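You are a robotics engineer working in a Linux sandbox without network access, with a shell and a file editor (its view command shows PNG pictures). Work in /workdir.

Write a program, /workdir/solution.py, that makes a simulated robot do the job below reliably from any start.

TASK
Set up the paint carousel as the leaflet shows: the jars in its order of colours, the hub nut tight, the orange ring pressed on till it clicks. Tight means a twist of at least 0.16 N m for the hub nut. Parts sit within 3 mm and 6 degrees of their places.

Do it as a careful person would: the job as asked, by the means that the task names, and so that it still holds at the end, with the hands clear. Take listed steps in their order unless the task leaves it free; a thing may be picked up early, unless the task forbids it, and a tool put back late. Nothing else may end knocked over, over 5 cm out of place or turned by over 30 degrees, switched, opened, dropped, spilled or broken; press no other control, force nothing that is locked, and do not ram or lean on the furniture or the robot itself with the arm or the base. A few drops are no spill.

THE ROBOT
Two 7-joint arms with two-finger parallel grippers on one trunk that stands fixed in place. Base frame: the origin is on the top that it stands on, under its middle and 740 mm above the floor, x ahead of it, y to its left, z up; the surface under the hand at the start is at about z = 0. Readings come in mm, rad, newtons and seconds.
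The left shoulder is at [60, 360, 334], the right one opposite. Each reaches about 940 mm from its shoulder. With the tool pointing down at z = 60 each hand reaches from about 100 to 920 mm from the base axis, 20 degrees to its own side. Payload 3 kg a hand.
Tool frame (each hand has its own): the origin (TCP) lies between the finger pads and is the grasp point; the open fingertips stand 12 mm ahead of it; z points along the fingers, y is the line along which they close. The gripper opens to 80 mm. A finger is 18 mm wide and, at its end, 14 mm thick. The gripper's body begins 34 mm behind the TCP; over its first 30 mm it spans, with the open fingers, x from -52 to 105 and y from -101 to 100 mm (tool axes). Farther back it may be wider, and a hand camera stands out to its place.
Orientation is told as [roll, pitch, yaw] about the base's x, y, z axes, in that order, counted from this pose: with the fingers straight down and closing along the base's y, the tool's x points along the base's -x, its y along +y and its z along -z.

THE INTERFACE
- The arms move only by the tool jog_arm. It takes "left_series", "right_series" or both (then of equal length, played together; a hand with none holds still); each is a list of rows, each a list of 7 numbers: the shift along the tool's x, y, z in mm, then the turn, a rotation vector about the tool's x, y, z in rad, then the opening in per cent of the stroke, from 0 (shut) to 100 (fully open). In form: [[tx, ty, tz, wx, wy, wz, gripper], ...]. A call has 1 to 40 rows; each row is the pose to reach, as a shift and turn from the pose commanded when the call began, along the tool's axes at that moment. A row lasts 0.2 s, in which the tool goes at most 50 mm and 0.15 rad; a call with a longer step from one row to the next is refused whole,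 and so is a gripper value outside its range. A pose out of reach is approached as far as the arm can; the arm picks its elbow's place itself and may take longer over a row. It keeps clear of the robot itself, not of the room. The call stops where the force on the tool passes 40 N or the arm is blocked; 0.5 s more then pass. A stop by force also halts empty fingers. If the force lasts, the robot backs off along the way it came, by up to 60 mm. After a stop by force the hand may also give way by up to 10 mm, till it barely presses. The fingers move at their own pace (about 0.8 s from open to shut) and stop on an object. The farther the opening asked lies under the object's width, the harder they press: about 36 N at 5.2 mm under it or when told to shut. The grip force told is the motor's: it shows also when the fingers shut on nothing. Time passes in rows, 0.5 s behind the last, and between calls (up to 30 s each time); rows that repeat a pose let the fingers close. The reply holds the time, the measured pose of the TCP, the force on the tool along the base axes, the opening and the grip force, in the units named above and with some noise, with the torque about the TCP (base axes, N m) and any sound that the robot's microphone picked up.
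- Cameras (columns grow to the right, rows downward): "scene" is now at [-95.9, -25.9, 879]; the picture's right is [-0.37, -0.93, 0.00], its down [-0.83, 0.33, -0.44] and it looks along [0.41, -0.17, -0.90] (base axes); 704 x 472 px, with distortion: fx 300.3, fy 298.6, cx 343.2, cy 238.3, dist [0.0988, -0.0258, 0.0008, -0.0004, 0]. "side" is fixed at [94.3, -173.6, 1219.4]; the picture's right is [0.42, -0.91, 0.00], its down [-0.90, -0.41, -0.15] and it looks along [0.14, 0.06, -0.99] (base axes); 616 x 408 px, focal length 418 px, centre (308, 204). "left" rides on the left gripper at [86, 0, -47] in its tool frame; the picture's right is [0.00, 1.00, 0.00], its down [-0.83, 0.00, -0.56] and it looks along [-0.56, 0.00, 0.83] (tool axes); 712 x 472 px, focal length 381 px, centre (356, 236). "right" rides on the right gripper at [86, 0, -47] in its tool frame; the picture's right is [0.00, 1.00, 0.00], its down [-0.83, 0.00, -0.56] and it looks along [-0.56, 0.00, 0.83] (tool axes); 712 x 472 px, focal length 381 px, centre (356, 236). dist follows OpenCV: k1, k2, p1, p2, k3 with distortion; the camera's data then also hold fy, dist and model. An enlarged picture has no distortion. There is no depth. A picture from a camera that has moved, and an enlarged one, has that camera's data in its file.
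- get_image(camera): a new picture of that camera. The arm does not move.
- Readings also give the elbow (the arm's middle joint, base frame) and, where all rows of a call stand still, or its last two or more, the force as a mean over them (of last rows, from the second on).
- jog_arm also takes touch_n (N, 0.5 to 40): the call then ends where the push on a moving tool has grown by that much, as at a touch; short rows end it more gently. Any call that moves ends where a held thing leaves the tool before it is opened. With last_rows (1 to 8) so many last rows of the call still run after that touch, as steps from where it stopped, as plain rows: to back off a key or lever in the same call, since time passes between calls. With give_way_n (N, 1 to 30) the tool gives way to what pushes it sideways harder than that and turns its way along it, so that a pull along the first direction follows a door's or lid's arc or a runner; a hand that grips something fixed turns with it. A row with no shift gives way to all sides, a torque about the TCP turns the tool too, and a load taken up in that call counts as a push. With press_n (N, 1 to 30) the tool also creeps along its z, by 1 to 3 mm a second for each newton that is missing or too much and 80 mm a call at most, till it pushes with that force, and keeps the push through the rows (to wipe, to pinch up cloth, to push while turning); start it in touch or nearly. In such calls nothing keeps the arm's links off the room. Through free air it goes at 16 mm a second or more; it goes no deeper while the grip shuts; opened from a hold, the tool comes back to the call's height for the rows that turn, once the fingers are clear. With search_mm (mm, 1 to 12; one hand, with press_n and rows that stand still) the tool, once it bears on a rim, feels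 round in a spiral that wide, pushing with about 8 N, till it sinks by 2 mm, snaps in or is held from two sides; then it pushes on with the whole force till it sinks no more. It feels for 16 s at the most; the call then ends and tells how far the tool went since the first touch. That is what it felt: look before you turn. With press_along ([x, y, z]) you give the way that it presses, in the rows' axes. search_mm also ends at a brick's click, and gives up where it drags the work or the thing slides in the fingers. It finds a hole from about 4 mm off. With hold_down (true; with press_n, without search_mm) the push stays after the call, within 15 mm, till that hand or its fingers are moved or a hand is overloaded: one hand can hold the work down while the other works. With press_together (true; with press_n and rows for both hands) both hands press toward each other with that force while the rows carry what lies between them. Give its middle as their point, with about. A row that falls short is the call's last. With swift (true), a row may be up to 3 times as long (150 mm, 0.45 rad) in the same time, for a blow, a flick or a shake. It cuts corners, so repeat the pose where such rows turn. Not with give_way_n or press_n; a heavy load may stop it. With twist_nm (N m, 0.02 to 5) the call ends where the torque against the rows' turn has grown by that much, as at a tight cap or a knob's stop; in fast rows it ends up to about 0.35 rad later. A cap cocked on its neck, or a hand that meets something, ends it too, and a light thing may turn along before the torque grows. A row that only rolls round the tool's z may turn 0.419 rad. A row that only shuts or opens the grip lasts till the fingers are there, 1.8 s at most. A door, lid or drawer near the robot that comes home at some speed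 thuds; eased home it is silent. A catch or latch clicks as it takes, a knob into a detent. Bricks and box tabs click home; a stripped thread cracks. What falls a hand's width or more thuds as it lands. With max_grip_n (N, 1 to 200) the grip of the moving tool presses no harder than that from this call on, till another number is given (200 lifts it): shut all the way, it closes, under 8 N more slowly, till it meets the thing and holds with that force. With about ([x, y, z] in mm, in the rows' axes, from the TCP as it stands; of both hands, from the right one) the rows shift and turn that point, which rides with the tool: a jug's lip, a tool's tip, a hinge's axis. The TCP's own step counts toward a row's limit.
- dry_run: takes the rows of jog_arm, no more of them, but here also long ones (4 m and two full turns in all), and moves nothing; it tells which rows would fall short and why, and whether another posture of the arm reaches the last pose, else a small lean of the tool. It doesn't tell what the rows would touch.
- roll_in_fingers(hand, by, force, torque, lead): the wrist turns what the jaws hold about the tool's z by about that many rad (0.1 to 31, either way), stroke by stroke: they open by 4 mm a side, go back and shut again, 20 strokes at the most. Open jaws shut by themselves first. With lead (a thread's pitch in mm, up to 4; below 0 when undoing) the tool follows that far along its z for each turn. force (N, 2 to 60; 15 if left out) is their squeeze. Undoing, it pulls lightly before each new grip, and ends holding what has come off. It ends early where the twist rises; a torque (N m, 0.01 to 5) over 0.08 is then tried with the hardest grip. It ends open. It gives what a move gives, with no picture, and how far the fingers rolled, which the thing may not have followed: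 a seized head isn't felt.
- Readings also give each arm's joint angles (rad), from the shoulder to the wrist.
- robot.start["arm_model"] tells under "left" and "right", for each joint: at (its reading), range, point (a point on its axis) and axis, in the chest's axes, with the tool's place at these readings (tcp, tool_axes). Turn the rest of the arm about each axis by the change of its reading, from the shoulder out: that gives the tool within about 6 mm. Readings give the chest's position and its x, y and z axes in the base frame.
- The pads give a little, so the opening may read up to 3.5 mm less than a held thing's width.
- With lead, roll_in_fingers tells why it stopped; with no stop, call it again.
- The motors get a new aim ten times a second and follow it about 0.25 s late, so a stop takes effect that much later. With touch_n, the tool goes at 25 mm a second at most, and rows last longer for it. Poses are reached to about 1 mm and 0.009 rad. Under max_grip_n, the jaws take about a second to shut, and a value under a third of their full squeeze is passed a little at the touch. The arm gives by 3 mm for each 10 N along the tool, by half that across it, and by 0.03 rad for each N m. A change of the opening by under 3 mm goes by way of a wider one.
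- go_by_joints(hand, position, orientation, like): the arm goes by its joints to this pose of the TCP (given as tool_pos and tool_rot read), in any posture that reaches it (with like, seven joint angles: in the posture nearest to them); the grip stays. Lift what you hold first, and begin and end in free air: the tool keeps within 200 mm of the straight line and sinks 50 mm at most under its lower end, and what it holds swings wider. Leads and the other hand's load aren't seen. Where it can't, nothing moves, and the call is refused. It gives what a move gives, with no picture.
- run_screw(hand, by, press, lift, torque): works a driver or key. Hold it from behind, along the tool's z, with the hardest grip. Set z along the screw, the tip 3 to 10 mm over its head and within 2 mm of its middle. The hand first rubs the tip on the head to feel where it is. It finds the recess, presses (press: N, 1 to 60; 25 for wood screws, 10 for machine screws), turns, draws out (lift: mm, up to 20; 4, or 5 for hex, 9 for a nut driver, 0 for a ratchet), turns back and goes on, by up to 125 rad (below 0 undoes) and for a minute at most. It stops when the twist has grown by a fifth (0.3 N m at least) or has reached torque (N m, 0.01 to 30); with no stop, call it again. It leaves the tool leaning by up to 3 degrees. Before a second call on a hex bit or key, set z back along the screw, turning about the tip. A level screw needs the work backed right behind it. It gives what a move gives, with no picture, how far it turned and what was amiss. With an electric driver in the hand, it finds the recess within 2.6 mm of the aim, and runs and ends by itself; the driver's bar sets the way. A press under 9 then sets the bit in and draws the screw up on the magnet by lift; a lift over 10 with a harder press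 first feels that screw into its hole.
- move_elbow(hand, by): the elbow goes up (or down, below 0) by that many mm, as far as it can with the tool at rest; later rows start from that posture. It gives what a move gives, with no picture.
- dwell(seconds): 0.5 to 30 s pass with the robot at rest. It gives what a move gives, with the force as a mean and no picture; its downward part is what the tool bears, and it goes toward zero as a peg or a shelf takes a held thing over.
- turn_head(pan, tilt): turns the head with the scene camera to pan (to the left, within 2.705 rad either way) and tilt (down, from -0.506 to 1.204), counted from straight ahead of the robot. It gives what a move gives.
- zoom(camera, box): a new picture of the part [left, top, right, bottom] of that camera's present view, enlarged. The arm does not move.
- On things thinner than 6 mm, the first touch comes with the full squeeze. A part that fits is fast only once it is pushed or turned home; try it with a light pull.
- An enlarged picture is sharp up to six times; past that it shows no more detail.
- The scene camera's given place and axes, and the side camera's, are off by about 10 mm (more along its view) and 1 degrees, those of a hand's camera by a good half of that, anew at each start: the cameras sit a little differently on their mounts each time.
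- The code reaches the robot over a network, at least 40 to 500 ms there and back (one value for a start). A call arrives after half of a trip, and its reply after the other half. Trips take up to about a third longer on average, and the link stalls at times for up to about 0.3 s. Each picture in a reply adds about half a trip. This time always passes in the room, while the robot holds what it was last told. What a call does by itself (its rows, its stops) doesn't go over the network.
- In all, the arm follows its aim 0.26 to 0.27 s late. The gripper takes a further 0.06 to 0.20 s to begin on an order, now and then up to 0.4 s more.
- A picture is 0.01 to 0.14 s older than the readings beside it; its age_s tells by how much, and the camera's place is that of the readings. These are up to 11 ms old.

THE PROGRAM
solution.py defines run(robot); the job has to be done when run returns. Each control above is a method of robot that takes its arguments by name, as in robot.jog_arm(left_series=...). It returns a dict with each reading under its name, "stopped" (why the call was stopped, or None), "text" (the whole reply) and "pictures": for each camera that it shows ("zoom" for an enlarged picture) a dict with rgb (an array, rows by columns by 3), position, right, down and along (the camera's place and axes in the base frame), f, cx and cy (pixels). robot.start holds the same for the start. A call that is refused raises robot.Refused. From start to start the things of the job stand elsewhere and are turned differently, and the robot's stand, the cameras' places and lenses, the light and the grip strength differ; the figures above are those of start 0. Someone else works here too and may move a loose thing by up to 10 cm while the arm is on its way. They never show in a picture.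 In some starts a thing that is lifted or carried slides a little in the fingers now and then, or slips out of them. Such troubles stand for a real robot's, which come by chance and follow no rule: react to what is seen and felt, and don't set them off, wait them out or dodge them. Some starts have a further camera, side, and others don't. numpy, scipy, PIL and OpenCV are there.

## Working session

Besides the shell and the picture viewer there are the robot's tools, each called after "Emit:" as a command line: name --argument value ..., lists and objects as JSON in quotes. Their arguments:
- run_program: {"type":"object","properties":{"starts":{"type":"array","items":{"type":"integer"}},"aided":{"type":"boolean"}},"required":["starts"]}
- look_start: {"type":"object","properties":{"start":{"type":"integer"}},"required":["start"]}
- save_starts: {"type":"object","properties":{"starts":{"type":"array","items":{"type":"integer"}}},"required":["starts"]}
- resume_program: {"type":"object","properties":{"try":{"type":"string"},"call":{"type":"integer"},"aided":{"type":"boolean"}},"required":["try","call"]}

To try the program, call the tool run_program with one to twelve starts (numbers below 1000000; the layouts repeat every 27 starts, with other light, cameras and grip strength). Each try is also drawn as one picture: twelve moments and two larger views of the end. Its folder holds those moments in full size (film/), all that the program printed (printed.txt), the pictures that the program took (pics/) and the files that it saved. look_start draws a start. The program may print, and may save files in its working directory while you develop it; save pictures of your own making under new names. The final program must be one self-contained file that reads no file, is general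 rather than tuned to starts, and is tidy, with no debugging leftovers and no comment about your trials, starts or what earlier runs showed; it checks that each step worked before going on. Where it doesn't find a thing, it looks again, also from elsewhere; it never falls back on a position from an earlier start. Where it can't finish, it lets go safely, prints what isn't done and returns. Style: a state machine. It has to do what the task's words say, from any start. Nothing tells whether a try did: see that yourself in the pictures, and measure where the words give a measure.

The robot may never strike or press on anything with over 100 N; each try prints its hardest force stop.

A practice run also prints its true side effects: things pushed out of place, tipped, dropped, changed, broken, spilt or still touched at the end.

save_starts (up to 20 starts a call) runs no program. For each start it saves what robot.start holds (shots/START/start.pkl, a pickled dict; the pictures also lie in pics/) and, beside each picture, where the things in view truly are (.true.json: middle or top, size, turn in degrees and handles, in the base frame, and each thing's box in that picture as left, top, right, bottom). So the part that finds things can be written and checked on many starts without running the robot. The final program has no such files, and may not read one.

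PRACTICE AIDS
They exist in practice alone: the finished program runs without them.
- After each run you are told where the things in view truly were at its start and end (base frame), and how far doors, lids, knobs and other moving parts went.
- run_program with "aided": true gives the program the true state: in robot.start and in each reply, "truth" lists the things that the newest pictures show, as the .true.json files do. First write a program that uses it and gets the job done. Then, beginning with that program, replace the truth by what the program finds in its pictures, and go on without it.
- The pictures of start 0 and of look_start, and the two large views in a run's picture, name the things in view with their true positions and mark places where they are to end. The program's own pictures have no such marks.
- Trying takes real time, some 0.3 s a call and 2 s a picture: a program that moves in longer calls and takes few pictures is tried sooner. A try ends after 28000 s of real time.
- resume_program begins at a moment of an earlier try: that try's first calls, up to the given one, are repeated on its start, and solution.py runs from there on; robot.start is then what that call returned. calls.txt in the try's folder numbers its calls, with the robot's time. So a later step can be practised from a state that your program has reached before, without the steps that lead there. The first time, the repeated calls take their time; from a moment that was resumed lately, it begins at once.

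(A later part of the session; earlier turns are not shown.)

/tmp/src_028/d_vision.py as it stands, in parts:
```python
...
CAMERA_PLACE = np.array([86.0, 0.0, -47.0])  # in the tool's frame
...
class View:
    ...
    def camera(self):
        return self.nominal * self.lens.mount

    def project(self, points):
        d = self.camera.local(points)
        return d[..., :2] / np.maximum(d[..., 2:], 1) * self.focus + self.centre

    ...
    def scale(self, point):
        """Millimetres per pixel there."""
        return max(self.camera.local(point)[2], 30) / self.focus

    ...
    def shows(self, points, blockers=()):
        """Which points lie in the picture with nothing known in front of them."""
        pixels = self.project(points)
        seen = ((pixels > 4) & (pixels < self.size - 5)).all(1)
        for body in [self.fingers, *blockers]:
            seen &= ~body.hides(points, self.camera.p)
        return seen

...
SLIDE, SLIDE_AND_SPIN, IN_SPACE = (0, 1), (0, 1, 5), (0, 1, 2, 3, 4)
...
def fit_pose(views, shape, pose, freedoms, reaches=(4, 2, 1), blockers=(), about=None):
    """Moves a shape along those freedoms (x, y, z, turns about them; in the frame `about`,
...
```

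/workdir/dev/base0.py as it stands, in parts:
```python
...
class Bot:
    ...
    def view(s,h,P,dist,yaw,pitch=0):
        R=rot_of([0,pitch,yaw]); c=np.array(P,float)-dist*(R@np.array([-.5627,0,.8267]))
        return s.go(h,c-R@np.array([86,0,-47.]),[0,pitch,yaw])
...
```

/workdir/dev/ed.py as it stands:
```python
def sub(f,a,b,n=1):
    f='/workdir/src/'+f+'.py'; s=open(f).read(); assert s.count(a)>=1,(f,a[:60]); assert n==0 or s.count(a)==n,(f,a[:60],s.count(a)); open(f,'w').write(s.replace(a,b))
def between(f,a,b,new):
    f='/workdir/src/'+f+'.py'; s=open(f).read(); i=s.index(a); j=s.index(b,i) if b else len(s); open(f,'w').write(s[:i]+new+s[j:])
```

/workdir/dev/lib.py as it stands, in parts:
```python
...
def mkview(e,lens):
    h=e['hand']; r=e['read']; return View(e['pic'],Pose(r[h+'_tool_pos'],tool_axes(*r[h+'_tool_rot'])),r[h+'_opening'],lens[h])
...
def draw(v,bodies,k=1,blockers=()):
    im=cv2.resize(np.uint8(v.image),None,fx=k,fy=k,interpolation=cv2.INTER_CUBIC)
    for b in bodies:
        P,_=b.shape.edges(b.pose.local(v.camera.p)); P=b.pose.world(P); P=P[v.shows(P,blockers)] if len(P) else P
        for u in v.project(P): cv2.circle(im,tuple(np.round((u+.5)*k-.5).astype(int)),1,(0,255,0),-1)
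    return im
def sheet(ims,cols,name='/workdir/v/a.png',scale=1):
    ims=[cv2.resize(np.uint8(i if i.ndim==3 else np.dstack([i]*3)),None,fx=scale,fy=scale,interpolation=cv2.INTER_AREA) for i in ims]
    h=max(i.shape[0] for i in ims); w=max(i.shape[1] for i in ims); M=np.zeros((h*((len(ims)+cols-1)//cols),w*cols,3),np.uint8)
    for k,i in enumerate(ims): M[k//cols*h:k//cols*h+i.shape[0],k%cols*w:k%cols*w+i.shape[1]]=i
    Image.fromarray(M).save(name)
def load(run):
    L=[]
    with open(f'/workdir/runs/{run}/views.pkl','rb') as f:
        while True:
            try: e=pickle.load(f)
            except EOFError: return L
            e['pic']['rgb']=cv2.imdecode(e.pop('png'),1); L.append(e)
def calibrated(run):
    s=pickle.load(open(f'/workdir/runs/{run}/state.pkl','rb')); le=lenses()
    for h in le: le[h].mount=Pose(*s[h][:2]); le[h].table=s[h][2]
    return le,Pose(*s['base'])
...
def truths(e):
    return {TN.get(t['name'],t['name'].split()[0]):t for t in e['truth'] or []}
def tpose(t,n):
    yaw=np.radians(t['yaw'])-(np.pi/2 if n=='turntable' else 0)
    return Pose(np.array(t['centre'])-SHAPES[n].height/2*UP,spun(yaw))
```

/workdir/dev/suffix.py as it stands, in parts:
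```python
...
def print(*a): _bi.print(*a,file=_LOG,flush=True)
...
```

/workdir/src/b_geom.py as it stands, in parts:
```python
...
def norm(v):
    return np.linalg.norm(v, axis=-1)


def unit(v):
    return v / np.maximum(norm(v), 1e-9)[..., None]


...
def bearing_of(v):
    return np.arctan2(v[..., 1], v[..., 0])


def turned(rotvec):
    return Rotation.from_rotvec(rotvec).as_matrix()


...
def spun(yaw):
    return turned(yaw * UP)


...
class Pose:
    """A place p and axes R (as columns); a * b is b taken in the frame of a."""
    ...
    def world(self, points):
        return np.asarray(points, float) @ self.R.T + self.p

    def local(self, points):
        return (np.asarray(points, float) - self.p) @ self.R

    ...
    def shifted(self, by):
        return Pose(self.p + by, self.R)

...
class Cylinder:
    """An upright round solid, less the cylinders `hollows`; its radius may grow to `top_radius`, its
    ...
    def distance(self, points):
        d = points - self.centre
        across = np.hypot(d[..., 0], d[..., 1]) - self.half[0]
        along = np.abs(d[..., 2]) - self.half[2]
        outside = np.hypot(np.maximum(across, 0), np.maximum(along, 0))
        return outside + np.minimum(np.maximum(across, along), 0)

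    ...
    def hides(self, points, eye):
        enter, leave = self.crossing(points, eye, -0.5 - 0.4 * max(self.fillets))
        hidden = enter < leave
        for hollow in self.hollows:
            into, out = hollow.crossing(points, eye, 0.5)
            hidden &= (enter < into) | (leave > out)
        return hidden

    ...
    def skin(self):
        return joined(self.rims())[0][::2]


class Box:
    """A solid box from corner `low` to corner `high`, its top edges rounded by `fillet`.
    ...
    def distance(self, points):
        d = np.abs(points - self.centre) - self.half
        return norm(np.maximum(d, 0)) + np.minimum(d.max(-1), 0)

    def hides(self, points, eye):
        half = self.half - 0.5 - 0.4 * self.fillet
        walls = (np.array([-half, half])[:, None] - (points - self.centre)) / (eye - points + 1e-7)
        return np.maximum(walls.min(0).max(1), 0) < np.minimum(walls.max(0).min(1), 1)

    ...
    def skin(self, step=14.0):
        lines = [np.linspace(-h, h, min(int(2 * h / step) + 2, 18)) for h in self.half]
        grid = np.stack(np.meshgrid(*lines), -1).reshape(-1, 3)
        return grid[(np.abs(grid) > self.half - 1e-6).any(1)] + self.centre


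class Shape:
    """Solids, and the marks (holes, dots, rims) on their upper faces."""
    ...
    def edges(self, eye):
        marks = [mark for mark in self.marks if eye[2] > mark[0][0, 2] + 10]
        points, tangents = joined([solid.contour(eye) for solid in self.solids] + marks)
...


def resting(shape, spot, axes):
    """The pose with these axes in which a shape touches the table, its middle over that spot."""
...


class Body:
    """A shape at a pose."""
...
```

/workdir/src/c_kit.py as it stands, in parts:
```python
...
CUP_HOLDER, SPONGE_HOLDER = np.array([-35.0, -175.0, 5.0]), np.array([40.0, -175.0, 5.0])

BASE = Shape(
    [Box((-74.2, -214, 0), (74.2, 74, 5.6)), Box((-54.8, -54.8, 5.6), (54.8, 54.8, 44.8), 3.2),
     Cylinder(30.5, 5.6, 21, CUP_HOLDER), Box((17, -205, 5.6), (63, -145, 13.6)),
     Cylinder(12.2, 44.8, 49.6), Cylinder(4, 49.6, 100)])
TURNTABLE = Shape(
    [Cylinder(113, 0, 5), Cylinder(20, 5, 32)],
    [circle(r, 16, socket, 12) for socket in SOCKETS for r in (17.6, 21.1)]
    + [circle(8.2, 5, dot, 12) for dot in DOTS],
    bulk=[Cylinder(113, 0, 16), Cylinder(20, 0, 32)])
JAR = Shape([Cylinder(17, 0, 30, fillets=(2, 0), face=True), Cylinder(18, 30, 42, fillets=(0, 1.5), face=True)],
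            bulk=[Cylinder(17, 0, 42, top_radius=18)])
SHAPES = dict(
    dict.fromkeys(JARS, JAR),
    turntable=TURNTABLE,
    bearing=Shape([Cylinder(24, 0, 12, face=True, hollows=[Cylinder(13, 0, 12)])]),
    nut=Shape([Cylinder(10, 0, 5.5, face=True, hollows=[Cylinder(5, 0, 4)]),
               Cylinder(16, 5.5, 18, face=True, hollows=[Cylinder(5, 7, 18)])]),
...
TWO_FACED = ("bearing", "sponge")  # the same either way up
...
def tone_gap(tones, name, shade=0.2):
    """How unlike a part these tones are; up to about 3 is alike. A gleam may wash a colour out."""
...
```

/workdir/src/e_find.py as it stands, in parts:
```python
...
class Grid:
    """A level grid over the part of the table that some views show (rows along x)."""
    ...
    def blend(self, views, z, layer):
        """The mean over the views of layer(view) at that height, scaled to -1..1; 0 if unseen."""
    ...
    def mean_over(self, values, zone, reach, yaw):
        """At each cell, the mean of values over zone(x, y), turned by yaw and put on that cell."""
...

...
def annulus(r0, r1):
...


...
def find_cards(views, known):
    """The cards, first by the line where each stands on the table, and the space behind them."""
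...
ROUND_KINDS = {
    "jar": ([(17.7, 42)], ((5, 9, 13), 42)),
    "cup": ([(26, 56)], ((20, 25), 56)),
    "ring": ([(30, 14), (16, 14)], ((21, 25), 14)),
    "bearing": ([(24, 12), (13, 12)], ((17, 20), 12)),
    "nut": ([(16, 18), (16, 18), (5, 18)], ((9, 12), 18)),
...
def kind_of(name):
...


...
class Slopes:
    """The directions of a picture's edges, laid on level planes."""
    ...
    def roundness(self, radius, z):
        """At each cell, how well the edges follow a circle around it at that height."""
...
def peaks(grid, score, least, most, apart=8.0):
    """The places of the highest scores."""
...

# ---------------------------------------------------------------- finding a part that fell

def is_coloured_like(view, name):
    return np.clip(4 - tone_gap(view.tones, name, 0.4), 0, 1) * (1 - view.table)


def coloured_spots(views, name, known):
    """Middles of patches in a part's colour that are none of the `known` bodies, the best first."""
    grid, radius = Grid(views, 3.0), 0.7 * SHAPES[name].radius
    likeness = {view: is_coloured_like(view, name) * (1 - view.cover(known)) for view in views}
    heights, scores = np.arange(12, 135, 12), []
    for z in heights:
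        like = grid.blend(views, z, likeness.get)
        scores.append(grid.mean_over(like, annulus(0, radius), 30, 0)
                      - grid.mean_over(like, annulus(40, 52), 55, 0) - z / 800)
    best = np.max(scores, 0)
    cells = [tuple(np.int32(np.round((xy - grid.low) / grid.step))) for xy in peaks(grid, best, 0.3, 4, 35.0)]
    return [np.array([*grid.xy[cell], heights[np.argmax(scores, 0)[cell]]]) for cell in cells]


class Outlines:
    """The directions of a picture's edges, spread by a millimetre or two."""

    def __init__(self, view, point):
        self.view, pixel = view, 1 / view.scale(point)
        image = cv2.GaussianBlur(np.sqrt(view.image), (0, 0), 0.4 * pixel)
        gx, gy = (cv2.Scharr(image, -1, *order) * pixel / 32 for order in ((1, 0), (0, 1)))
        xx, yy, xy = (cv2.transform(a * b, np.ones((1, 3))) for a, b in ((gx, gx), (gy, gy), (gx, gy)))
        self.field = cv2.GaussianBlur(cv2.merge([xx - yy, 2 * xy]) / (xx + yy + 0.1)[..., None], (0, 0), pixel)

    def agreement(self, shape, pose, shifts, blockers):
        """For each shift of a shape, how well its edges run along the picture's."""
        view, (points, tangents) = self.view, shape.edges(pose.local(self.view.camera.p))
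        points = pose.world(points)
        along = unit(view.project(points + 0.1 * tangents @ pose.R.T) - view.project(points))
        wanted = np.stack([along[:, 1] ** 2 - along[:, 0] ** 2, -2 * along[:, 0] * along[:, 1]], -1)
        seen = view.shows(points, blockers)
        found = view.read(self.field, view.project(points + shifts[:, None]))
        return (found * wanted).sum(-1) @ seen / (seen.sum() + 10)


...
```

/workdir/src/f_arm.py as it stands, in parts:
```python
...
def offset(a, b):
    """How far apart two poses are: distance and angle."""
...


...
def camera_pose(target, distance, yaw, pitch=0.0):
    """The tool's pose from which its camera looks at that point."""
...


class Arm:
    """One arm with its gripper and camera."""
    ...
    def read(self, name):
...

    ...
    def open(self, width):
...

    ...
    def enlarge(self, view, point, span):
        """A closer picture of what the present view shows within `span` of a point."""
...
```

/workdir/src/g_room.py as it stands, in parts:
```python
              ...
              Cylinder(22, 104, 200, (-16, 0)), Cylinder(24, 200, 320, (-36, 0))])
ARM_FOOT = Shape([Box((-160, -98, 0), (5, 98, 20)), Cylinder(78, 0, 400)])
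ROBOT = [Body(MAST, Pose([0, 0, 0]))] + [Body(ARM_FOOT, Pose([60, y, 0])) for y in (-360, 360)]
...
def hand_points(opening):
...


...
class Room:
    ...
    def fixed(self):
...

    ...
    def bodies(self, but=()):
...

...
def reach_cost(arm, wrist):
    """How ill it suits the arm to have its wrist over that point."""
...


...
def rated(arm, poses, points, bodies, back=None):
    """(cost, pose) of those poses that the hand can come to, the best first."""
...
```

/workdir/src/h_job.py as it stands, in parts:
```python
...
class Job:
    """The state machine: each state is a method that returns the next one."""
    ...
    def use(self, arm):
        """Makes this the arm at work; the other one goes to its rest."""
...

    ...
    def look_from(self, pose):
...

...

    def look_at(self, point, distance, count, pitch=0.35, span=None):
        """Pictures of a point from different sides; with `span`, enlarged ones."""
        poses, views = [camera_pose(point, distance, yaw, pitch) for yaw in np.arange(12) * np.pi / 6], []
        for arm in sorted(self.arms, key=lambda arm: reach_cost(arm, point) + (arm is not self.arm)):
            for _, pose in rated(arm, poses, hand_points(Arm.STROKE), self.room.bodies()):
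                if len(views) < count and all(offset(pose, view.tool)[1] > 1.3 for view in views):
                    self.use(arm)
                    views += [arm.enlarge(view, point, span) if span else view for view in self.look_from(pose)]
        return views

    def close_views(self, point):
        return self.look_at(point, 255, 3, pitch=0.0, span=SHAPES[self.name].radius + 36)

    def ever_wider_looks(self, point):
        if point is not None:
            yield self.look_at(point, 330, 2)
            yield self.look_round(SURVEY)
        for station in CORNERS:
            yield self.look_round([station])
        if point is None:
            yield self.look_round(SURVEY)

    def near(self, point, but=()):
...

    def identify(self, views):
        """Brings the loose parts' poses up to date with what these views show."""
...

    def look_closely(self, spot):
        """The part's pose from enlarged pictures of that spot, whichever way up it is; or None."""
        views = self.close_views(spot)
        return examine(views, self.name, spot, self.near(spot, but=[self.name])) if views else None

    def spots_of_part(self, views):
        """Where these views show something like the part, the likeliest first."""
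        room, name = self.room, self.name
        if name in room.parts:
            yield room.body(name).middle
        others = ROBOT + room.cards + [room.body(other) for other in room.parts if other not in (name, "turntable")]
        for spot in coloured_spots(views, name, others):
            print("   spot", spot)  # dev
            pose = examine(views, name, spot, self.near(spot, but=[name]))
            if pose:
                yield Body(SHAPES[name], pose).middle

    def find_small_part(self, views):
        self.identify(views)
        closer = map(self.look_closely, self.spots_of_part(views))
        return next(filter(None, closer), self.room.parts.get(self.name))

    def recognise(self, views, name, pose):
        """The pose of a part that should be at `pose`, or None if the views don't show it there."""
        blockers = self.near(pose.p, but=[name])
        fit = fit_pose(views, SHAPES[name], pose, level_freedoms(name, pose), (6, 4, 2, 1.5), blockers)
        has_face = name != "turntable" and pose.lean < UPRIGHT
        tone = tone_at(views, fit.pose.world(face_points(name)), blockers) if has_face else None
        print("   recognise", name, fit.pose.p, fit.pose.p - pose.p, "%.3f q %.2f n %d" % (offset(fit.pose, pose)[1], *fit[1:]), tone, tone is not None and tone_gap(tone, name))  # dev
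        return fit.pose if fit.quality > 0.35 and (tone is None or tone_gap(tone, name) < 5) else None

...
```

View /workdir/v/a.png

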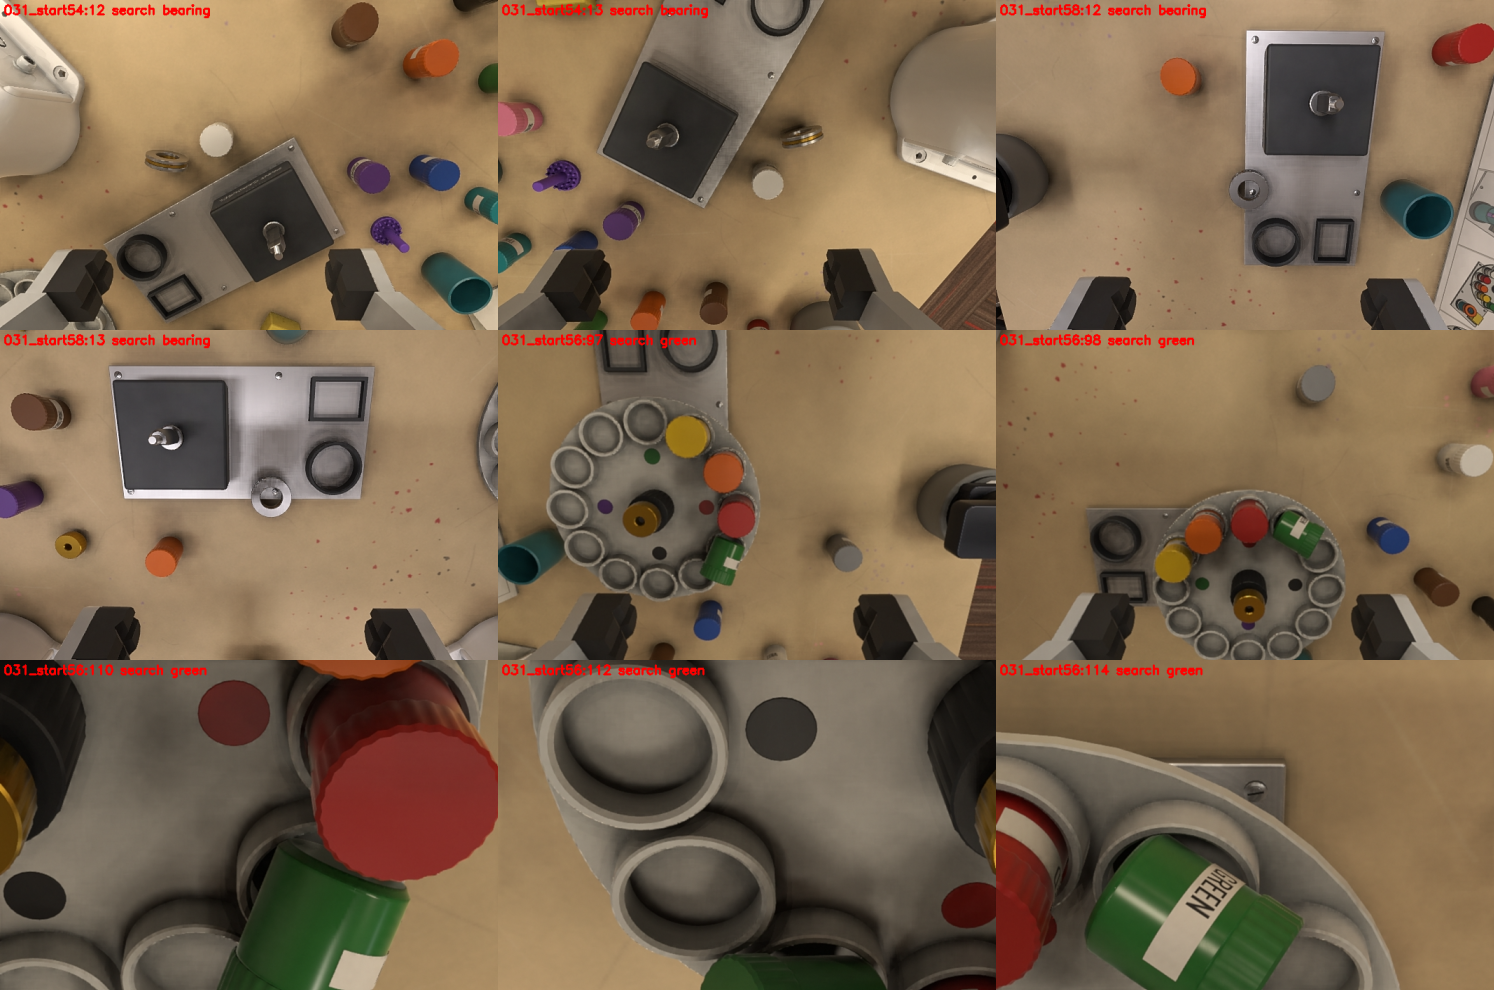

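```bash
cd /workdir && cat dev/ed.py && python3 - <<'E'
exec(open('dev/ed.py').read())
sub('g_room','ARM_FOOT = Shape([Box((-160, -98, 0), (5, 98, 20)), Cylinder(78, 0, 400)])',
'''FLANGE = Box((-160, -98, 0), (5, 98, 20))
ARM_FOOT = Shape([FLANGE, Cylinder(72, 0, 90), Cylinder(50, 90, 400)], bulk=[FLANGE, Cylinder(78, 0, 400)])''')
sub('c_kit','''BASE = Shape(
    [Box((-74.2, -214, 0), (74.2, 74, 5.6)), Box((-54.8, -54.8, 5.6), (54.8, 54.8, 44.8), 3.2),
     Cylinder(30.5, 5.6, 21, CUP_HOLDER), Box((17, -205, 5.6), (63, -145, 13.6)),
     Cylinder(12.2, 44.8, 49.6), Cylinder(4, 49.6, 100)])''','''HOLDERS = [Cylinder(30.5, 5.6, 21, CUP_HOLDER), Box((17, -205, 5.6), (63, -145, 13.6))]
BASE = Shape([Box((-74.2, -214, 0), (74.2, 74, 5.6)), Box((-54.8, -54.8, 5.6), (54.8, 54.8, 44.8), 3.2),
              *HOLDERS, Cylinder(12.2, 44.8, 49.6), Cylinder(4, 49.6, 100)])
FLOORS = (0.0, 5.6, 44.8, 62.0)  # the heights of the table, the plate, the block and the mounted turntable''')
s=open('src/e_find.py').read()
i=s.index('# ---------------------------------------------------------------- finding a part that fell')
s=s[:i]+'''# ---------------------------------------------------------------- finding a part that fell

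def is_coloured_like(view, name):
    return np.clip(4 - tone_gap(view.tones, name, 0.4), 0, 1) * (1 - view.table)


def best_spots(grid, scores, heights, least):
    """The points of the highest scores, given a level of scores for each height."""
    cells = [tuple(np.int32(np.round((xy - grid.low) / grid.step)))
             for xy in peaks(grid, np.max(scores, 0), least, 3, 35.0)]
    return [np.array([*grid.xy[cell], heights[np.argmax(scores, 0)[cell]]]) for cell in cells]


def can_hold_up(grid, z, radius, known):
    """The cells where the middle of a part may be at that height: near a support, but not in one."""
    gap = np.min([body.distance(grid.points(z)) for body in known], 0)
    return (gap > -8) & (np.minimum(gap, z) < radius + 16)


def coloured_spots(views, name, known, masked):
    """Middles of patches in a part's colour that are none of the `masked` bodies, the best first."""
    grid, radius = Grid(views, 3.0), SHAPES[name].radius
    likeness = {view: is_coloured_like(view, name) * (1 - view.cover(masked, 2)) for view in views}
    heights, scores = np.arange(12, 135, 12), []
    for z in heights:
        like = grid.blend(views, z, likeness.get)
        contrast = grid.mean_over(like, annulus(0, 0.7 * radius), 30, 0) - grid.mean_over(like, annulus(40, 52), 55, 0)
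        scores.append((contrast - z / 800) * can_hold_up(grid, z, radius, known))
    return best_spots(grid, scores, heights, 0.3)


def round_spots(views, name, known):
    """Middles of what is round like the part standing on one of the floors, the best first."""
    grid, shape = Grid(views, 1.8), SHAPES[name]
    slopes, circles = [Slopes(view, grid) for view in views], ROUND_KINDS[kind_of(name)][0]
    heights = np.add(FLOORS, shape.height / 2)
    scores = [sum(s.roundness(r, floor + z) for s in slopes for r, z in circles) / len(circles)
              * can_hold_up(grid, middle, shape.height / 2 - 8, known) for floor, middle in zip(FLOORS, heights)]
    return best_spots(grid, scores, heights, 0.3)


class Outlines:
    """The directions of a picture's edges, spread by a millimetre or two; fainter away from a part's colour."""

    def __init__(self, view, name, point):
        self.view, self.likeness, pixel = view, is_coloured_like(view, name), 1 / view.scale(point)
        image = cv2.GaussianBlur(np.sqrt(view.image), (0, 0), 0.4 * pixel)
        gx, gy = (cv2.Scharr(image, -1, *order) * pixel / 32 for order in ((1, 0), (0, 1)))
        xx, yy, xy = (cv2.transform(a * b, np.ones((1, 3))) for a, b in ((gx, gx), (gy, gy), (gx, gy)))
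        weight = np.clip(4 * cv2.GaussianBlur(self.likeness, (0, 0), 2 * pixel), 0.4, 1) / (xx + yy + 0.1)
        self.field = cv2.GaussianBlur(cv2.merge([xx - yy, 2 * xy]) * weight[..., None], (0, 0), pixel)

    def agreement(self, shape, pose, shifts, blockers):
        """For each shift of a shape, how well its edges run along the picture's."""
        view, (points, tangents) = self.view, shape.edges(pose.local(self.view.camera.p))
        points = pose.world(points)
        along = unit(view.project(points + 0.1 * tangents @ pose.R.T) - view.project(points))
        wanted = np.stack([along[:, 1] ** 2 - along[:, 0] ** 2, -2 * along[:, 0] * along[:, 1]], -1)
        seen = view.shows(points, blockers)
        found = view.read(self.field, view.project(points + shifts[:, None]))
        return (found * wanted).sum(-1) @ seen / (seen.sum() + 10)

    def coloured_share(self, body):
        cover = self.view.cover([body])
        return (self.likeness * cover).sum() / (cover.sum() + 1)


def orientations(name, leans):
    """The ways in which a part can be turned at each of these leans."""
    spins = (0, np.pi / 2) if name == "sponge" else (0,)
    return [spun(yaw) @ turned([0, lean, 0]) @ spun(spin) for lean in leans for spin in spins
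            for yaw in np.arange(24 if np.sin(lean) > 0.01 or name == "sponge" else 1) * np.pi / 12
            if lean < 2 or name not in TWO_FACED]


def can_rest(body, others):
    """Whether a body lies on the table or on others without reaching into them."""
    points = np.vstack([body.skin(), body.middle])
    lowest = points[:, 2].min()
    depths = [solid.distance(other.pose.local(points)).min()
              for other in others for solid in other.shape.solids if solid not in HOLDERS]
    return min([lowest, *depths]) > -3.5 and min([lowest, *(other.distance(points).min() for other in others)]) < 7


def examine(views, name, spot, blockers):
    """The best fit of a part whose middle is near that spot, at rest on the table or propped up on
    something. Its quality is 0 if the colour is not the part's."""
    shape, outlines = SHAPES[name], [Outlines(view, name, spot) for view in views]
    level = np.array([(x, y, 0) for x in np.arange(-18, 19, 2) for y in np.arange(-18, 19, 2)])
    space = np.array(list(itertools.product(np.arange(-12, 13, 3), repeat=3)))
    rests = orientations(name, (0, 1.88) if name == "scrubber" else (0, np.pi / 2, np.pi))
    props = orientations(name, np.arange(9) * np.pi / 8)

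    def best_placed(poses, shifts, count):
        scores = np.array([sum(o.agreement(shape, pose, shifts, blockers) for o in outlines) for pose in poses])
        return [poses[k].shifted(shifts[scores[k].argmax()]) for k in np.argsort(-scores.max(1))[:count]]

    def judged(fit, doubt=0.0):
        body = Body(shape, fit.pose)
        share = max(o.coloured_share(body) for o in outlines) * can_rest(body, blockers)
        return fit._replace(quality=(fit.quality * fit.count / (fit.count + 10) - doubt) * np.clip(5 * share - 0.6, 0, 1))

    fits = [judged(fit_pose(views, shape, pose, SLIDE_AND_SPIN, (3, 2, 1, 1), blockers))
            for pose in best_placed([resting(shape, spot, axes) for axes in rests], level, 5)]
    if any(body.distance(spot) < shape.radius + 25 for body in blockers):
        for pose in best_placed([Pose(spot - shape.height / 2 * axes[:, 2], axes) for axes in props], space, 8):
            middle, freedoms = Pose(Body(shape, pose).middle, pose.R), range(6 if name == "sponge" else 5)
            fits.append(judged(fit_pose(views, shape, pose, freedoms, (4, 3, 2, 1, 1), blockers, middle), 0.1))
    best = max(fits, key=lambda fit: fit.quality)
    print("   examine", spot.round(), "->", Body(shape, best.pose).middle.round(1), best.pose.R[:, 2], "q %.2f n %d" % best[1:], "share %.2f" % max(o.coloured_share(Body(shape, best.pose)) for o in outlines), "|", *["%.1f:%.2f" % (f.pose.lean, f.quality) for f in sorted(fits, key=lambda f: -f.quality)[:4]])  # dev
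    return best


def distinct(spots):
    return [spot for k, spot in enumerate(spots) if all(norm(spot - other) > 12 for other in spots[:k])]
'''
open('src/e_find.py','w').write(s)
between('h_job','    def look_at(self','    def ever_wider_looks','''    def look_at(self, point, distance, count, pitch=0.35, span=None):
        """Pictures of a point from different sides, if need be from farther off and lower down;
        with `span`, enlarged ones."""
        views, screens = [], [body for body in self.room.bodies() if body.distance(point) > 12]
        for stand in ((distance, pitch), (distance + 80, -0.3)):
            poses = [camera_pose(point, stand[0], yaw, stand[1]) for yaw in np.arange(12) * np.pi / 6]
            poses = [pose for pose in poses if not any(b.hides(point[None], pose.world(CAMERA_PLACE)) for b in screens)]
            for arm in sorted(self.arms, key=lambda arm: reach_cost(arm, point) + (arm is not self.arm)):
                for _, pose in rated(arm, poses, hand_points(Arm.STROKE), self.room.bodies()):
                    if len(views) < count and all(offset(pose, view.tool)[1] > 1.3 - 0.6 * (stand[1] < 0) for view in views):
                        self.use(arm)
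                        views += [arm.enlarge(view, point, span) if span else view for view in self.look_from(pose)]
        return views

    def close_views(self, point):
        return self.look_at(point, 255, 3, pitch=0.0, span=SHAPES[self.name].radius + 36)

''')
between('h_job','    def look_closely','    def recognise','''    def look_closely(self, spot):
        """The part's pose from enlarged pictures of that spot, whichever way up it is; or None."""
        views = self.close_views(spot)
        fit = examine(views, self.name, spot, self.near(spot, but=[self.name])) if views else None
        return fit.pose if fit and fit.quality > 0.3 else None

    def spots_of_part(self, views):
        """Where these views show something like the part, the likeliest first."""
        room, name = self.room, self.name
        if name in room.parts:
            yield room.body(name).middle
        known = room.bodies(but=[name])
        masks = known, [body for body in known if body.shape not in (BASE, TURNTABLE)]
        spots = [spot for masked in masks for spot in coloured_spots(views, name, known, masked)]
        spots += round_spots(views, name, known) if name != "sponge" else []
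        fits = [examine(views, name, spot, self.near(spot, but=[name])) for spot in distinct(spots)]
        fits = sorted((fit for fit in fits if fit.quality > 0.15), key=lambda fit: -fit.quality)
        yield from distinct([Body(SHAPES[name], fit.pose).middle for fit in fits])[:3]

''' + '''    def find_small_part(self, views):
        self.identify(views)
        closer = map(self.look_closely, self.spots_of_part(views))
        return next(filter(None, closer), self.room.parts.get(self.name))

''')
E
cat > /tmp/t32.py <<'E'
exec(open('/workdir/dev/lib.py').read())
import re
class R: start={}
def job_at(run,idx,name,L=None):
    L=L or load(run); le,base=calibrated(run); j=Job(R); room=j.room; room.base=base; j.name=name
    V=[mkview(e,le) for e in L[:4]]; room.cards=find_cards(V,room.fixed())
    for e in L[:idx[0]+1]:
        for n,t in truths(e).items():
            if n in SHAPES and n!=name: room.parts[n]=tpose(t,n)
    return j,[mkview(L[i],le) for i in idx],truths(L[idx[0]]).get(name)
if __name__=='__main__':
  for a in sys.argv[1:]:
    run,name,idx=a.split(':'); j,V,t=job_at(run,list(map(int,idx.split(','))),name); t0=time.time()
    print(a,'TRUE',t and (t['centre'],t['tilt'])); print(' =>',[s.round().tolist() for s in j.spots_of_part(V)],'%.0fs'%(time.time()-t0))
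E
python3 /tmp/t32.py 031_start54:bearing:12,13 031_start58:bearing:12,13 031_start56:green:97,98 031_start65:teal:10 2>&1 | cut -c1-190
```

```text
def sub(f,a,b,n=1):
    f='/workdir/src/'+f+'.py'; s=open(f).read(); assert s.count(a)>=1,(f,a[:60]); assert n==0 or s.count(a)==n,(f,a[:60],s.count(a)); open(f,'w').write(s.replace(a,b))
def between(f,a,b,new):
    f='/workdir/src/'+f+'.py'; s=open(f).read(); i=s.index(a); j=s.index(b,i) if b else len(s); open(f,'w').write(s[:i]+new+s[j:])
031_start54:bearing:12,13 TRUE ([191.0, -228.0, 24.0], 90)
   examine [  25. -140.   12.] -> [  19.7 -129.5   24. ] [0.69 0.72 0.  ] q 0.41 n 12 share 0.83 | 1.6:0.41 1.6:0.39 1.6:0.39 1.6:0.38
   examine [523. -47.  12.] -> [538.4 -39.   24. ] [0.98 0.21 0.  ] q 0.22 n 55 share 0.34 | 1.6:0.22 1.6:0.18 0.1:0.13 0.5:0.09
   examine [ 193. -230.   24.] -> [ 191.1 -228.4   24. ] [-0.73  0.69  0.  ] q 0.70 n 208 share 0.32 | 1.6:0.70 1.6:0.69 1.6:0.59 1.6:0.55
   examine [ 262. -104.   12.] -> [279.2 -99.4  24. ] [ 0.02 -1.    0.  ] q 0.41 n 151 share 1.00 | 1.6:0.41 1.6:0.00 1.6:0.00 1.6:0.00
   examine [ 376. -107.   12.] -> [ 361.9 -105.3   24. ] [0.49 0.87 0.  ] q 0.22 n 113 share 0.95 | 1.6:0.22 1.6:0.21 1.6:0.00 1.6:0.00
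   examine [ 352. -332.   24.] -> [ 353.8 -323.1   24. ] [-0.86  0.5   0.  ] q 0.38 n 88 share 0.91 | 1.6:0.38 1.6:0.33 1.6:0.33 0.7:0.28
   examine [ 284. -323.   12.] -> [ 283.8 -330.9   24. ] [-0.49  0.87  0.  ] q 0.41 n 121 share 1.00 | 1.6:0.41 1.6:0.41 1.6:0.37 1.6:0.37
   examine [429.  75.   6.] -> [446.7  88.2   6. ] [0. 0. 1.] q 0.00 n 100 share 0.18 | 0.0:0.00 1.6:0.00 1.6:0.00 1.6:0.00
   examine [332. -21.  12.] -> [332.4 -34.2   6. ] [0. 0. 1.] q 0.00 n 147 share 0.11 | 0.0:0.00 1.6:0.00 1.6:0.00 1.6:0.00
 => [[191.0, -228.0, 24.0], [284.0, -331.0, 24.0], [279.0, -99.0, 24.0]] 46s
031_start58:bearing:12,13 TRUE ([300.0, -14.0, 11.0], 0)
   examine [288. -15.  12.] -> [300.1 -14.4  10.3] [-0.02  0.03  1.  ] q 0.61 n 190 share 0.91 | 0.0:0.61 0.0:0.60 0.0:0.57 0.1:0.56
   examine [156. 207.  24.] -> [139.3 186.3  24. ] [-0.98  0.2   0.  ] q 0.13 n 66 share 0.34 | 1.6:0.13 1.6:0.05 1.6:0.05 1.6:0.00
   examine [ 492. -132.   24.] -> [ 481.4 -147.3   24. ] [ 0.22 -0.98  0.  ] q 0.16 n 51 share 0.82 | 1.6:0.16 1.6:0.16 1.6:0.13 1.6:0.12
   examine [312. 144.  12.] -> [330.4 149.6  24. ] [ 0.03 -1.    0.  ] q 0.35 n 108 share 0.99 | 1.6:0.35 1.6:0.32 1.6:0.17 1.6:0.00
   examine [426. 144.  12.] -> [407.3 149.7  24. ] [-0.  1.  0.] q 0.39 n 99 share 0.98 | 1.6:0.39 1.6:0.34 1.6:0.27 1.6:0.00
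   examine [426. -93.  12.] -> [410.1 -81.5   6. ] [0. 0. 1.] q 0.45 n 23 share 1.00 | 0.0:0.45 1.6:0.34 1.6:0.31 1.6:0.30
   examine [300. -15.  12.] -> [300.1 -14.2  10.8] [-0.01  0.    1.  ] q 0.59 n 202 share 0.91 | 0.0:0.59 0.1:0.58 0.1:0.57 0.1:0.56
   examine [336. -74.  12.] -> [336.4 -75.5   6. ] [0. 0. 1.] q 0.44 n 33 share 1.00 | 0.0:0.44 0.3:0.36 0.1:0.36 0.4:0.32
   examine [410. -83.   6.] -> [406.2 -98.5  24. ] [-0.28  0.96  0.  ] q 0.35 n 169 share 0.98 | 1.6:0.35 1.6:0.31 1.6:0.31 1.6:0.29
 => [[300.0, -14.0, 10.0], [410.0, -82.0, 6.0], [336.0, -75.0, 6.0]] 37s
031_start56:green:97,98 TRUE ([296.0, 39.0, 86.0], 66)
   examine [ 70. 119.  24.] -> [ 87.8 132.9  17.5] [-0.5   0.87  0.  ] q 0.00 n 77 share 0.00 | 1.6:0.00 0.0:0.00 1.6:0.00 1.6:0.00
   examine [ 400. -205.   36.] -> [ 416.  -201.9   17.5] [-0.73  0.68  0.  ] q 0.01 n 66 share 0.13 | 1.6:0.01 1.6:0.01 1.6:0.00 1.6:0.00
   examine [400. 110.  84.] -> [391.2  95.9  21. ] [ 0.  0. -1.] q 0.00 n 0 share 0.20 | 3.1:0.00 0.0:0.00 1.6:0.00 1.6:0.00
   examine [304.  44.  96.] -> [295.1  35.5  87.4] [-0.17 -0.26 -0.95] q 0.27 n 263 share 0.79 | 2.8:0.27 2.7:0.25 2.8:0.23 2.8:0.22
   examine [379. -64.  48.] -> [361.  -81.6  21. ] [0. 0. 1.] q 0.00 n 0 share 0.10 | 0.0:0.00 1.6:0.00 1.6:0.00 1.6:0.00
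   examine [368. -11.  83.] -> [350.2 -28.8  21. ] [0. 0. 1.] q 0.00 n 0 share 0.22 | 0.0:0.00 1.6:0.00 1.6:0.00 1.6:0.00
   examine [435. -56.  66.] -> [449.6 -48.8  63.9] [-0.33 -0.29  0.9 ] q 0.18 n 176 share 0.23 | 0.5:0.18 2.4:0.18 0.5:0.17 0.4:0.16
   examine [404. -85.  66.] -> [426.  -84.4  57.4] [-0.58 -0.13  0.81] q 0.21 n 162 share 0.23 | 0.6:0.21 0.5:0.19 0.4:0.18 0.5:0.18
 => [[295.0, 35.0, 87.0], [426.0, -84.0, 57.0], [450.0, -49.0, 64.0]] 50s
031_start65:teal:10 TRUE ([94.0, 490.0, 21.0], 0)
   examine [ 85. 490.  12.] -> [ 92.1 485.3  17.5] [ 0.28 -0.96  0.  ] q 0.50 n 88 share 0.56 | 1.6:0.50 0.0:0.44 1.6:0.27 3.1:0.26
   examine [106. 889.  12.] -> [ 87.3 891.5  17.5] [-1.    0.04  0.  ] q 0.26 n 75 share 0.63 | 1.6:0.26 1.6:0.20 1.6:0.17 1.6:0.16
   examine [196. 889.  12.] -> [211.6 891.6  17.5] [-1.    0.04  0.  ] q 0.16 n 137 share 0.65 | 1.6:0.16 1.6:0.14 1.6:0.10 3.1:0.10
   examine [341. 540.  21.] -> [341.  539.9  21. ] [0. 0. 1.] q 0.00 n 116 share 0.00 | 0.0:0.00 3.1:0.00 1.6:0.00 1.6:0.00
   examine [266. 540.  66.] -> [252.1 530.5  21. ] [0. 0. 1.] q 0.00 n 118 share 0.00 | 0.0:0.00 3.1:0.00 1.6:0.00 1.6:0.00
   examine [404. 653.  66.] -> [416.4 661.7  21. ] [0. 0. 1.] q 0.00 n 126 share 0.00 | 0.0:0.00 3.1:0.00 1.6:0.00 1.6:0.00
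 => [[92.0, 485.0, 18.0], [87.0, 892.0, 18.0], [212.0, 892.0, 18.0]] 22s
```

```bash
cd /workdir && cat > /tmp/t33.py <<'E'
__name__='x'; exec(open('/tmp/t32.py').read())
j,V,t=job_at('031_start56',[97,98],'green'); spot=np.array([304.,44,96]); B=j.near(spot,['green']); shape=JAR
O=[Outlines(v,'green',spot) for v in V]; space=np.array(list(itertools.product(np.arange(-12, 13, 3), repeat=3)))
res=[]
for ax in orientations('green',np.arange(9)*np.pi/8):
    pose=Pose(spot-21*ax[:,2],ax); sc=sum(o.agreement(shape,pose,space,B) for o in O); res.append((sc.max(),pose.shifted(space[sc.argmax()])))
res.sort(key=lambda r:-r[0]); ims=[]
F=[]
for k,(s,p) in enumerate(res[:60]):
    f=fit_pose(V,shape,p,range(5),(4,3,2,1,1),B,Pose(Body(shape,p).middle,p.R)); F.append((f,k,s,p))
for f,k,s,p in sorted(F,key=lambda x:-x[0].quality)[:10]: print(k,'%.2f'%s,p.R[:,2],Body(shape,f.pose).middle,f.pose.R[:,2],'%.2f'%f.quality,f.count,can_rest(Body(shape,f.pose),B))
f=max(F,key=lambda x:x[0].quality)[0]
for p in (f.pose,F[0][0].pose):
  for v in V:
    c=(v.project(Body(shape,f.pose).middle)*4).astype(int); ims.append(draw(v,[Body(shape,p)],4,B)[c[1]-200:c[1]+200,c[0]-200:c[0]+200])
sheet(ims,4)
E
python3 /tmp/t33.py
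```

```text
46 0.37 [0.46 0.8  0.38] [296.58  40.27  83.63] [0.37 0.84 0.4 ] 0.54 265 True
2 0.63 [-0.1  -0.37 -0.92] [295.02  37.71  84.52] [-0.11 -0.46 -0.88] 0.43 263 True
45 0.38 [-0.46 -0.8   0.38] [298.91  42.57  76.59] [-0.51 -0.82  0.27] 0.39 256 True
29 0.44 [-0.33 -0.19 -0.92] [296.54  36.74  85.85] [-0.24 -0.16 -0.96] 0.38 264 True
32 0.42 [-0.1  -0.37  0.92] [293.49  31.86  81.05] [-0.13 -0.35  0.93] 0.38 187 True
49 0.37 [0.18 0.68 0.71] [296.25  39.43  83.94] [0.3  0.74 0.6 ] 0.38 264 True
23 0.47 [0.1  0.37 0.92] [297.88  41.55  75.79] [0.14 0.46 0.88] 0.38 243 True
53 0.36 [ 0.35  0.61 -0.71] [320.8   56.19  81.9 ] [ 0.48  0.58 -0.66] 0.37 265 True
4 0.62 [-0.19 -0.33 -0.92] [295.75  36.22  87.87] [-0.2  -0.32 -0.93] 0.37 262 True
48 0.37 [0.35 0.61 0.71] [296.77  40.34  83.53] [0.33 0.66 0.67] 0.37 262 True
```

View /workdir/v/a.png

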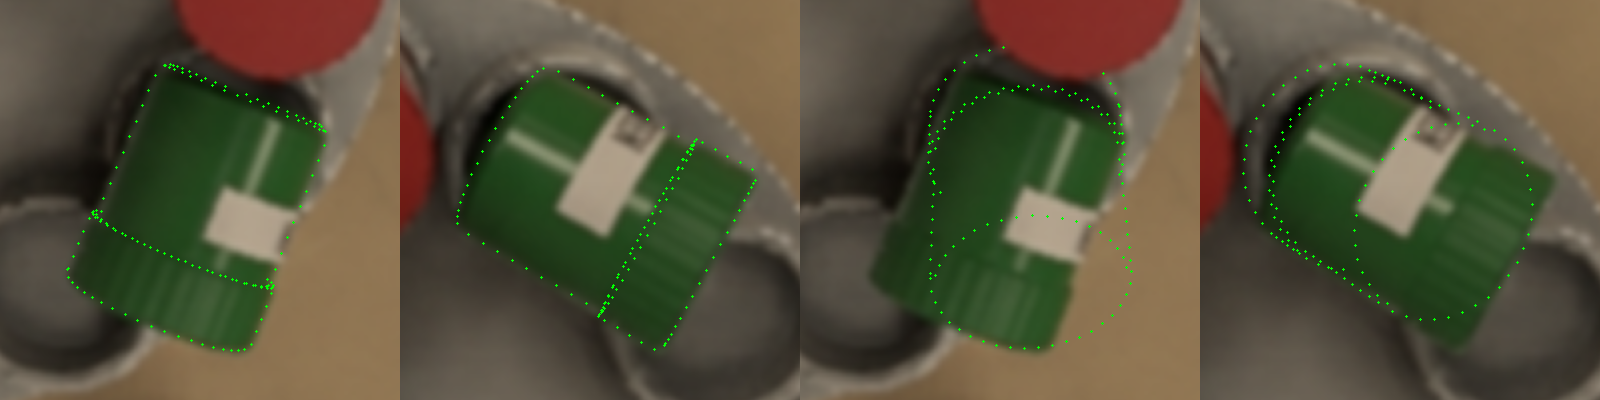

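```bash
cd /workdir && python3 - <<'E'
exec(open('dev/ed.py').read())
between('e_find','class Outlines:','    def agreement','''def edge_directions(layer, pixel, blur, faint):
    """The directions of a layer's edges as doubled angles, spread by a millimetre or two."""
    layer = cv2.GaussianBlur(layer, (0, 0), blur * pixel)
    gx, gy = (np.atleast_3d(cv2.Scharr(layer, -1, *order)) * pixel / 32 for order in ((1, 0), (0, 1)))
    xx, yy, xy = ((a * b).sum(2) for a, b in ((gx, gx), (gy, gy), (gx, gy)))
    return cv2.GaussianBlur(cv2.merge([xx - yy, 2 * xy]) / (xx + yy + faint)[..., None], (0, 0), pixel)


class Outlines:
    """A picture's edges, and the borders of what has a part's colour in it."""

    def __init__(self, view, name, point):
        self.view, self.likeness, pixel = view, np.float32(is_coloured_like(view, name)), float(1 / view.scale(point))
        self.field = (edge_directions(np.sqrt(view.image), pixel, 0.4, 0.1)
                      + edge_directions(self.likeness, pixel, 1.2, 0.01))

''')
E
time python3 /tmp/t33.py
```

```text
41 0.79 [0.46 0.8  0.38] [296.58  40.27  83.63] [0.37 0.84 0.4 ] 0.54 265 True
4 1.16 [-0.1  -0.37 -0.92] [295.02  37.71  84.52] [-0.11 -0.46 -0.88] 0.43 263 True
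24 0.91 [-0.18 -0.68 -0.71] [294.21  32.2   75.79] [-0.21 -0.75 -0.62] 0.40 245 True
36 0.82 [-0.46 -0.8   0.38] [298.91  42.57  76.59] [-0.51 -0.82  0.27] 0.39 256 True
40 0.80 [-0.1  -0.37  0.92] [293.49  31.86  81.05] [-0.13 -0.35  0.93] 0.38 187 True
14 0.98 [0.18 0.68 0.71] [296.25  39.43  83.94] [0.3  0.74 0.6 ] 0.38 264 True
20 0.94 [0.1  0.37 0.92] [297.88  41.55  75.79] [0.14 0.46 0.88] 0.38 243 True
1 1.26 [-0.19 -0.33 -0.92] [295.75  36.22  87.87] [-0.2  -0.32 -0.93] 0.37 262 True
26 0.88 [0.35 0.61 0.71] [296.77  40.34  83.53] [0.33 0.66 0.67] 0.37 262 True
17 0.96 [ 0.33 -0.19 -0.92] [294.11  38.1   85.1 ] [ 0.21 -0.23 -0.95] 0.36 262 True
real	0m22.490s
user	0m22.083s
sys	0m0.445s
```

```bash
cd /workdir && cat > /tmp/t34.py <<'E'
__name__='x'; exec(open('/tmp/t32.py').read())
j,V,t=job_at('031_start56',[97,98],'green'); spot=np.array([304.,44,96]); B=j.near(spot,['green']); shape=JAR
O=[Outlines(v,'green',spot) for v in V]; ims=[]
ax=spun(bearing_of(np.array([.37,.84])))@turned([0,np.arccos(.4),0]); true=Pose(np.array([296.58,40.27,83.63])-21*ax[:,2],ax)
for o in O:
    print(o.agreement(shape,true,np.array([[0,0,0],[1,0,0],[2,0,0],[0,0,3.]]),B), o.view.scale(spot))
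    c=o.view.project(spot).astype(int); cr=lambda a:cv2.resize(a[c[1]-70:c[1]+70,c[0]-70:c[0]+70],None,fx=2.5,fy=2.5)
    ims+=[cr(255*o.likeness),cr(np.clip(140*norm(o.field),0,255))]
sheet(ims,4)
E
python3 /tmp/t34.py
```

```text
[0.57 0.53 0.44 0.46] 0.7076717649839769
[0.44 0.44 0.38 0.4 ] 0.6918049368360917
```

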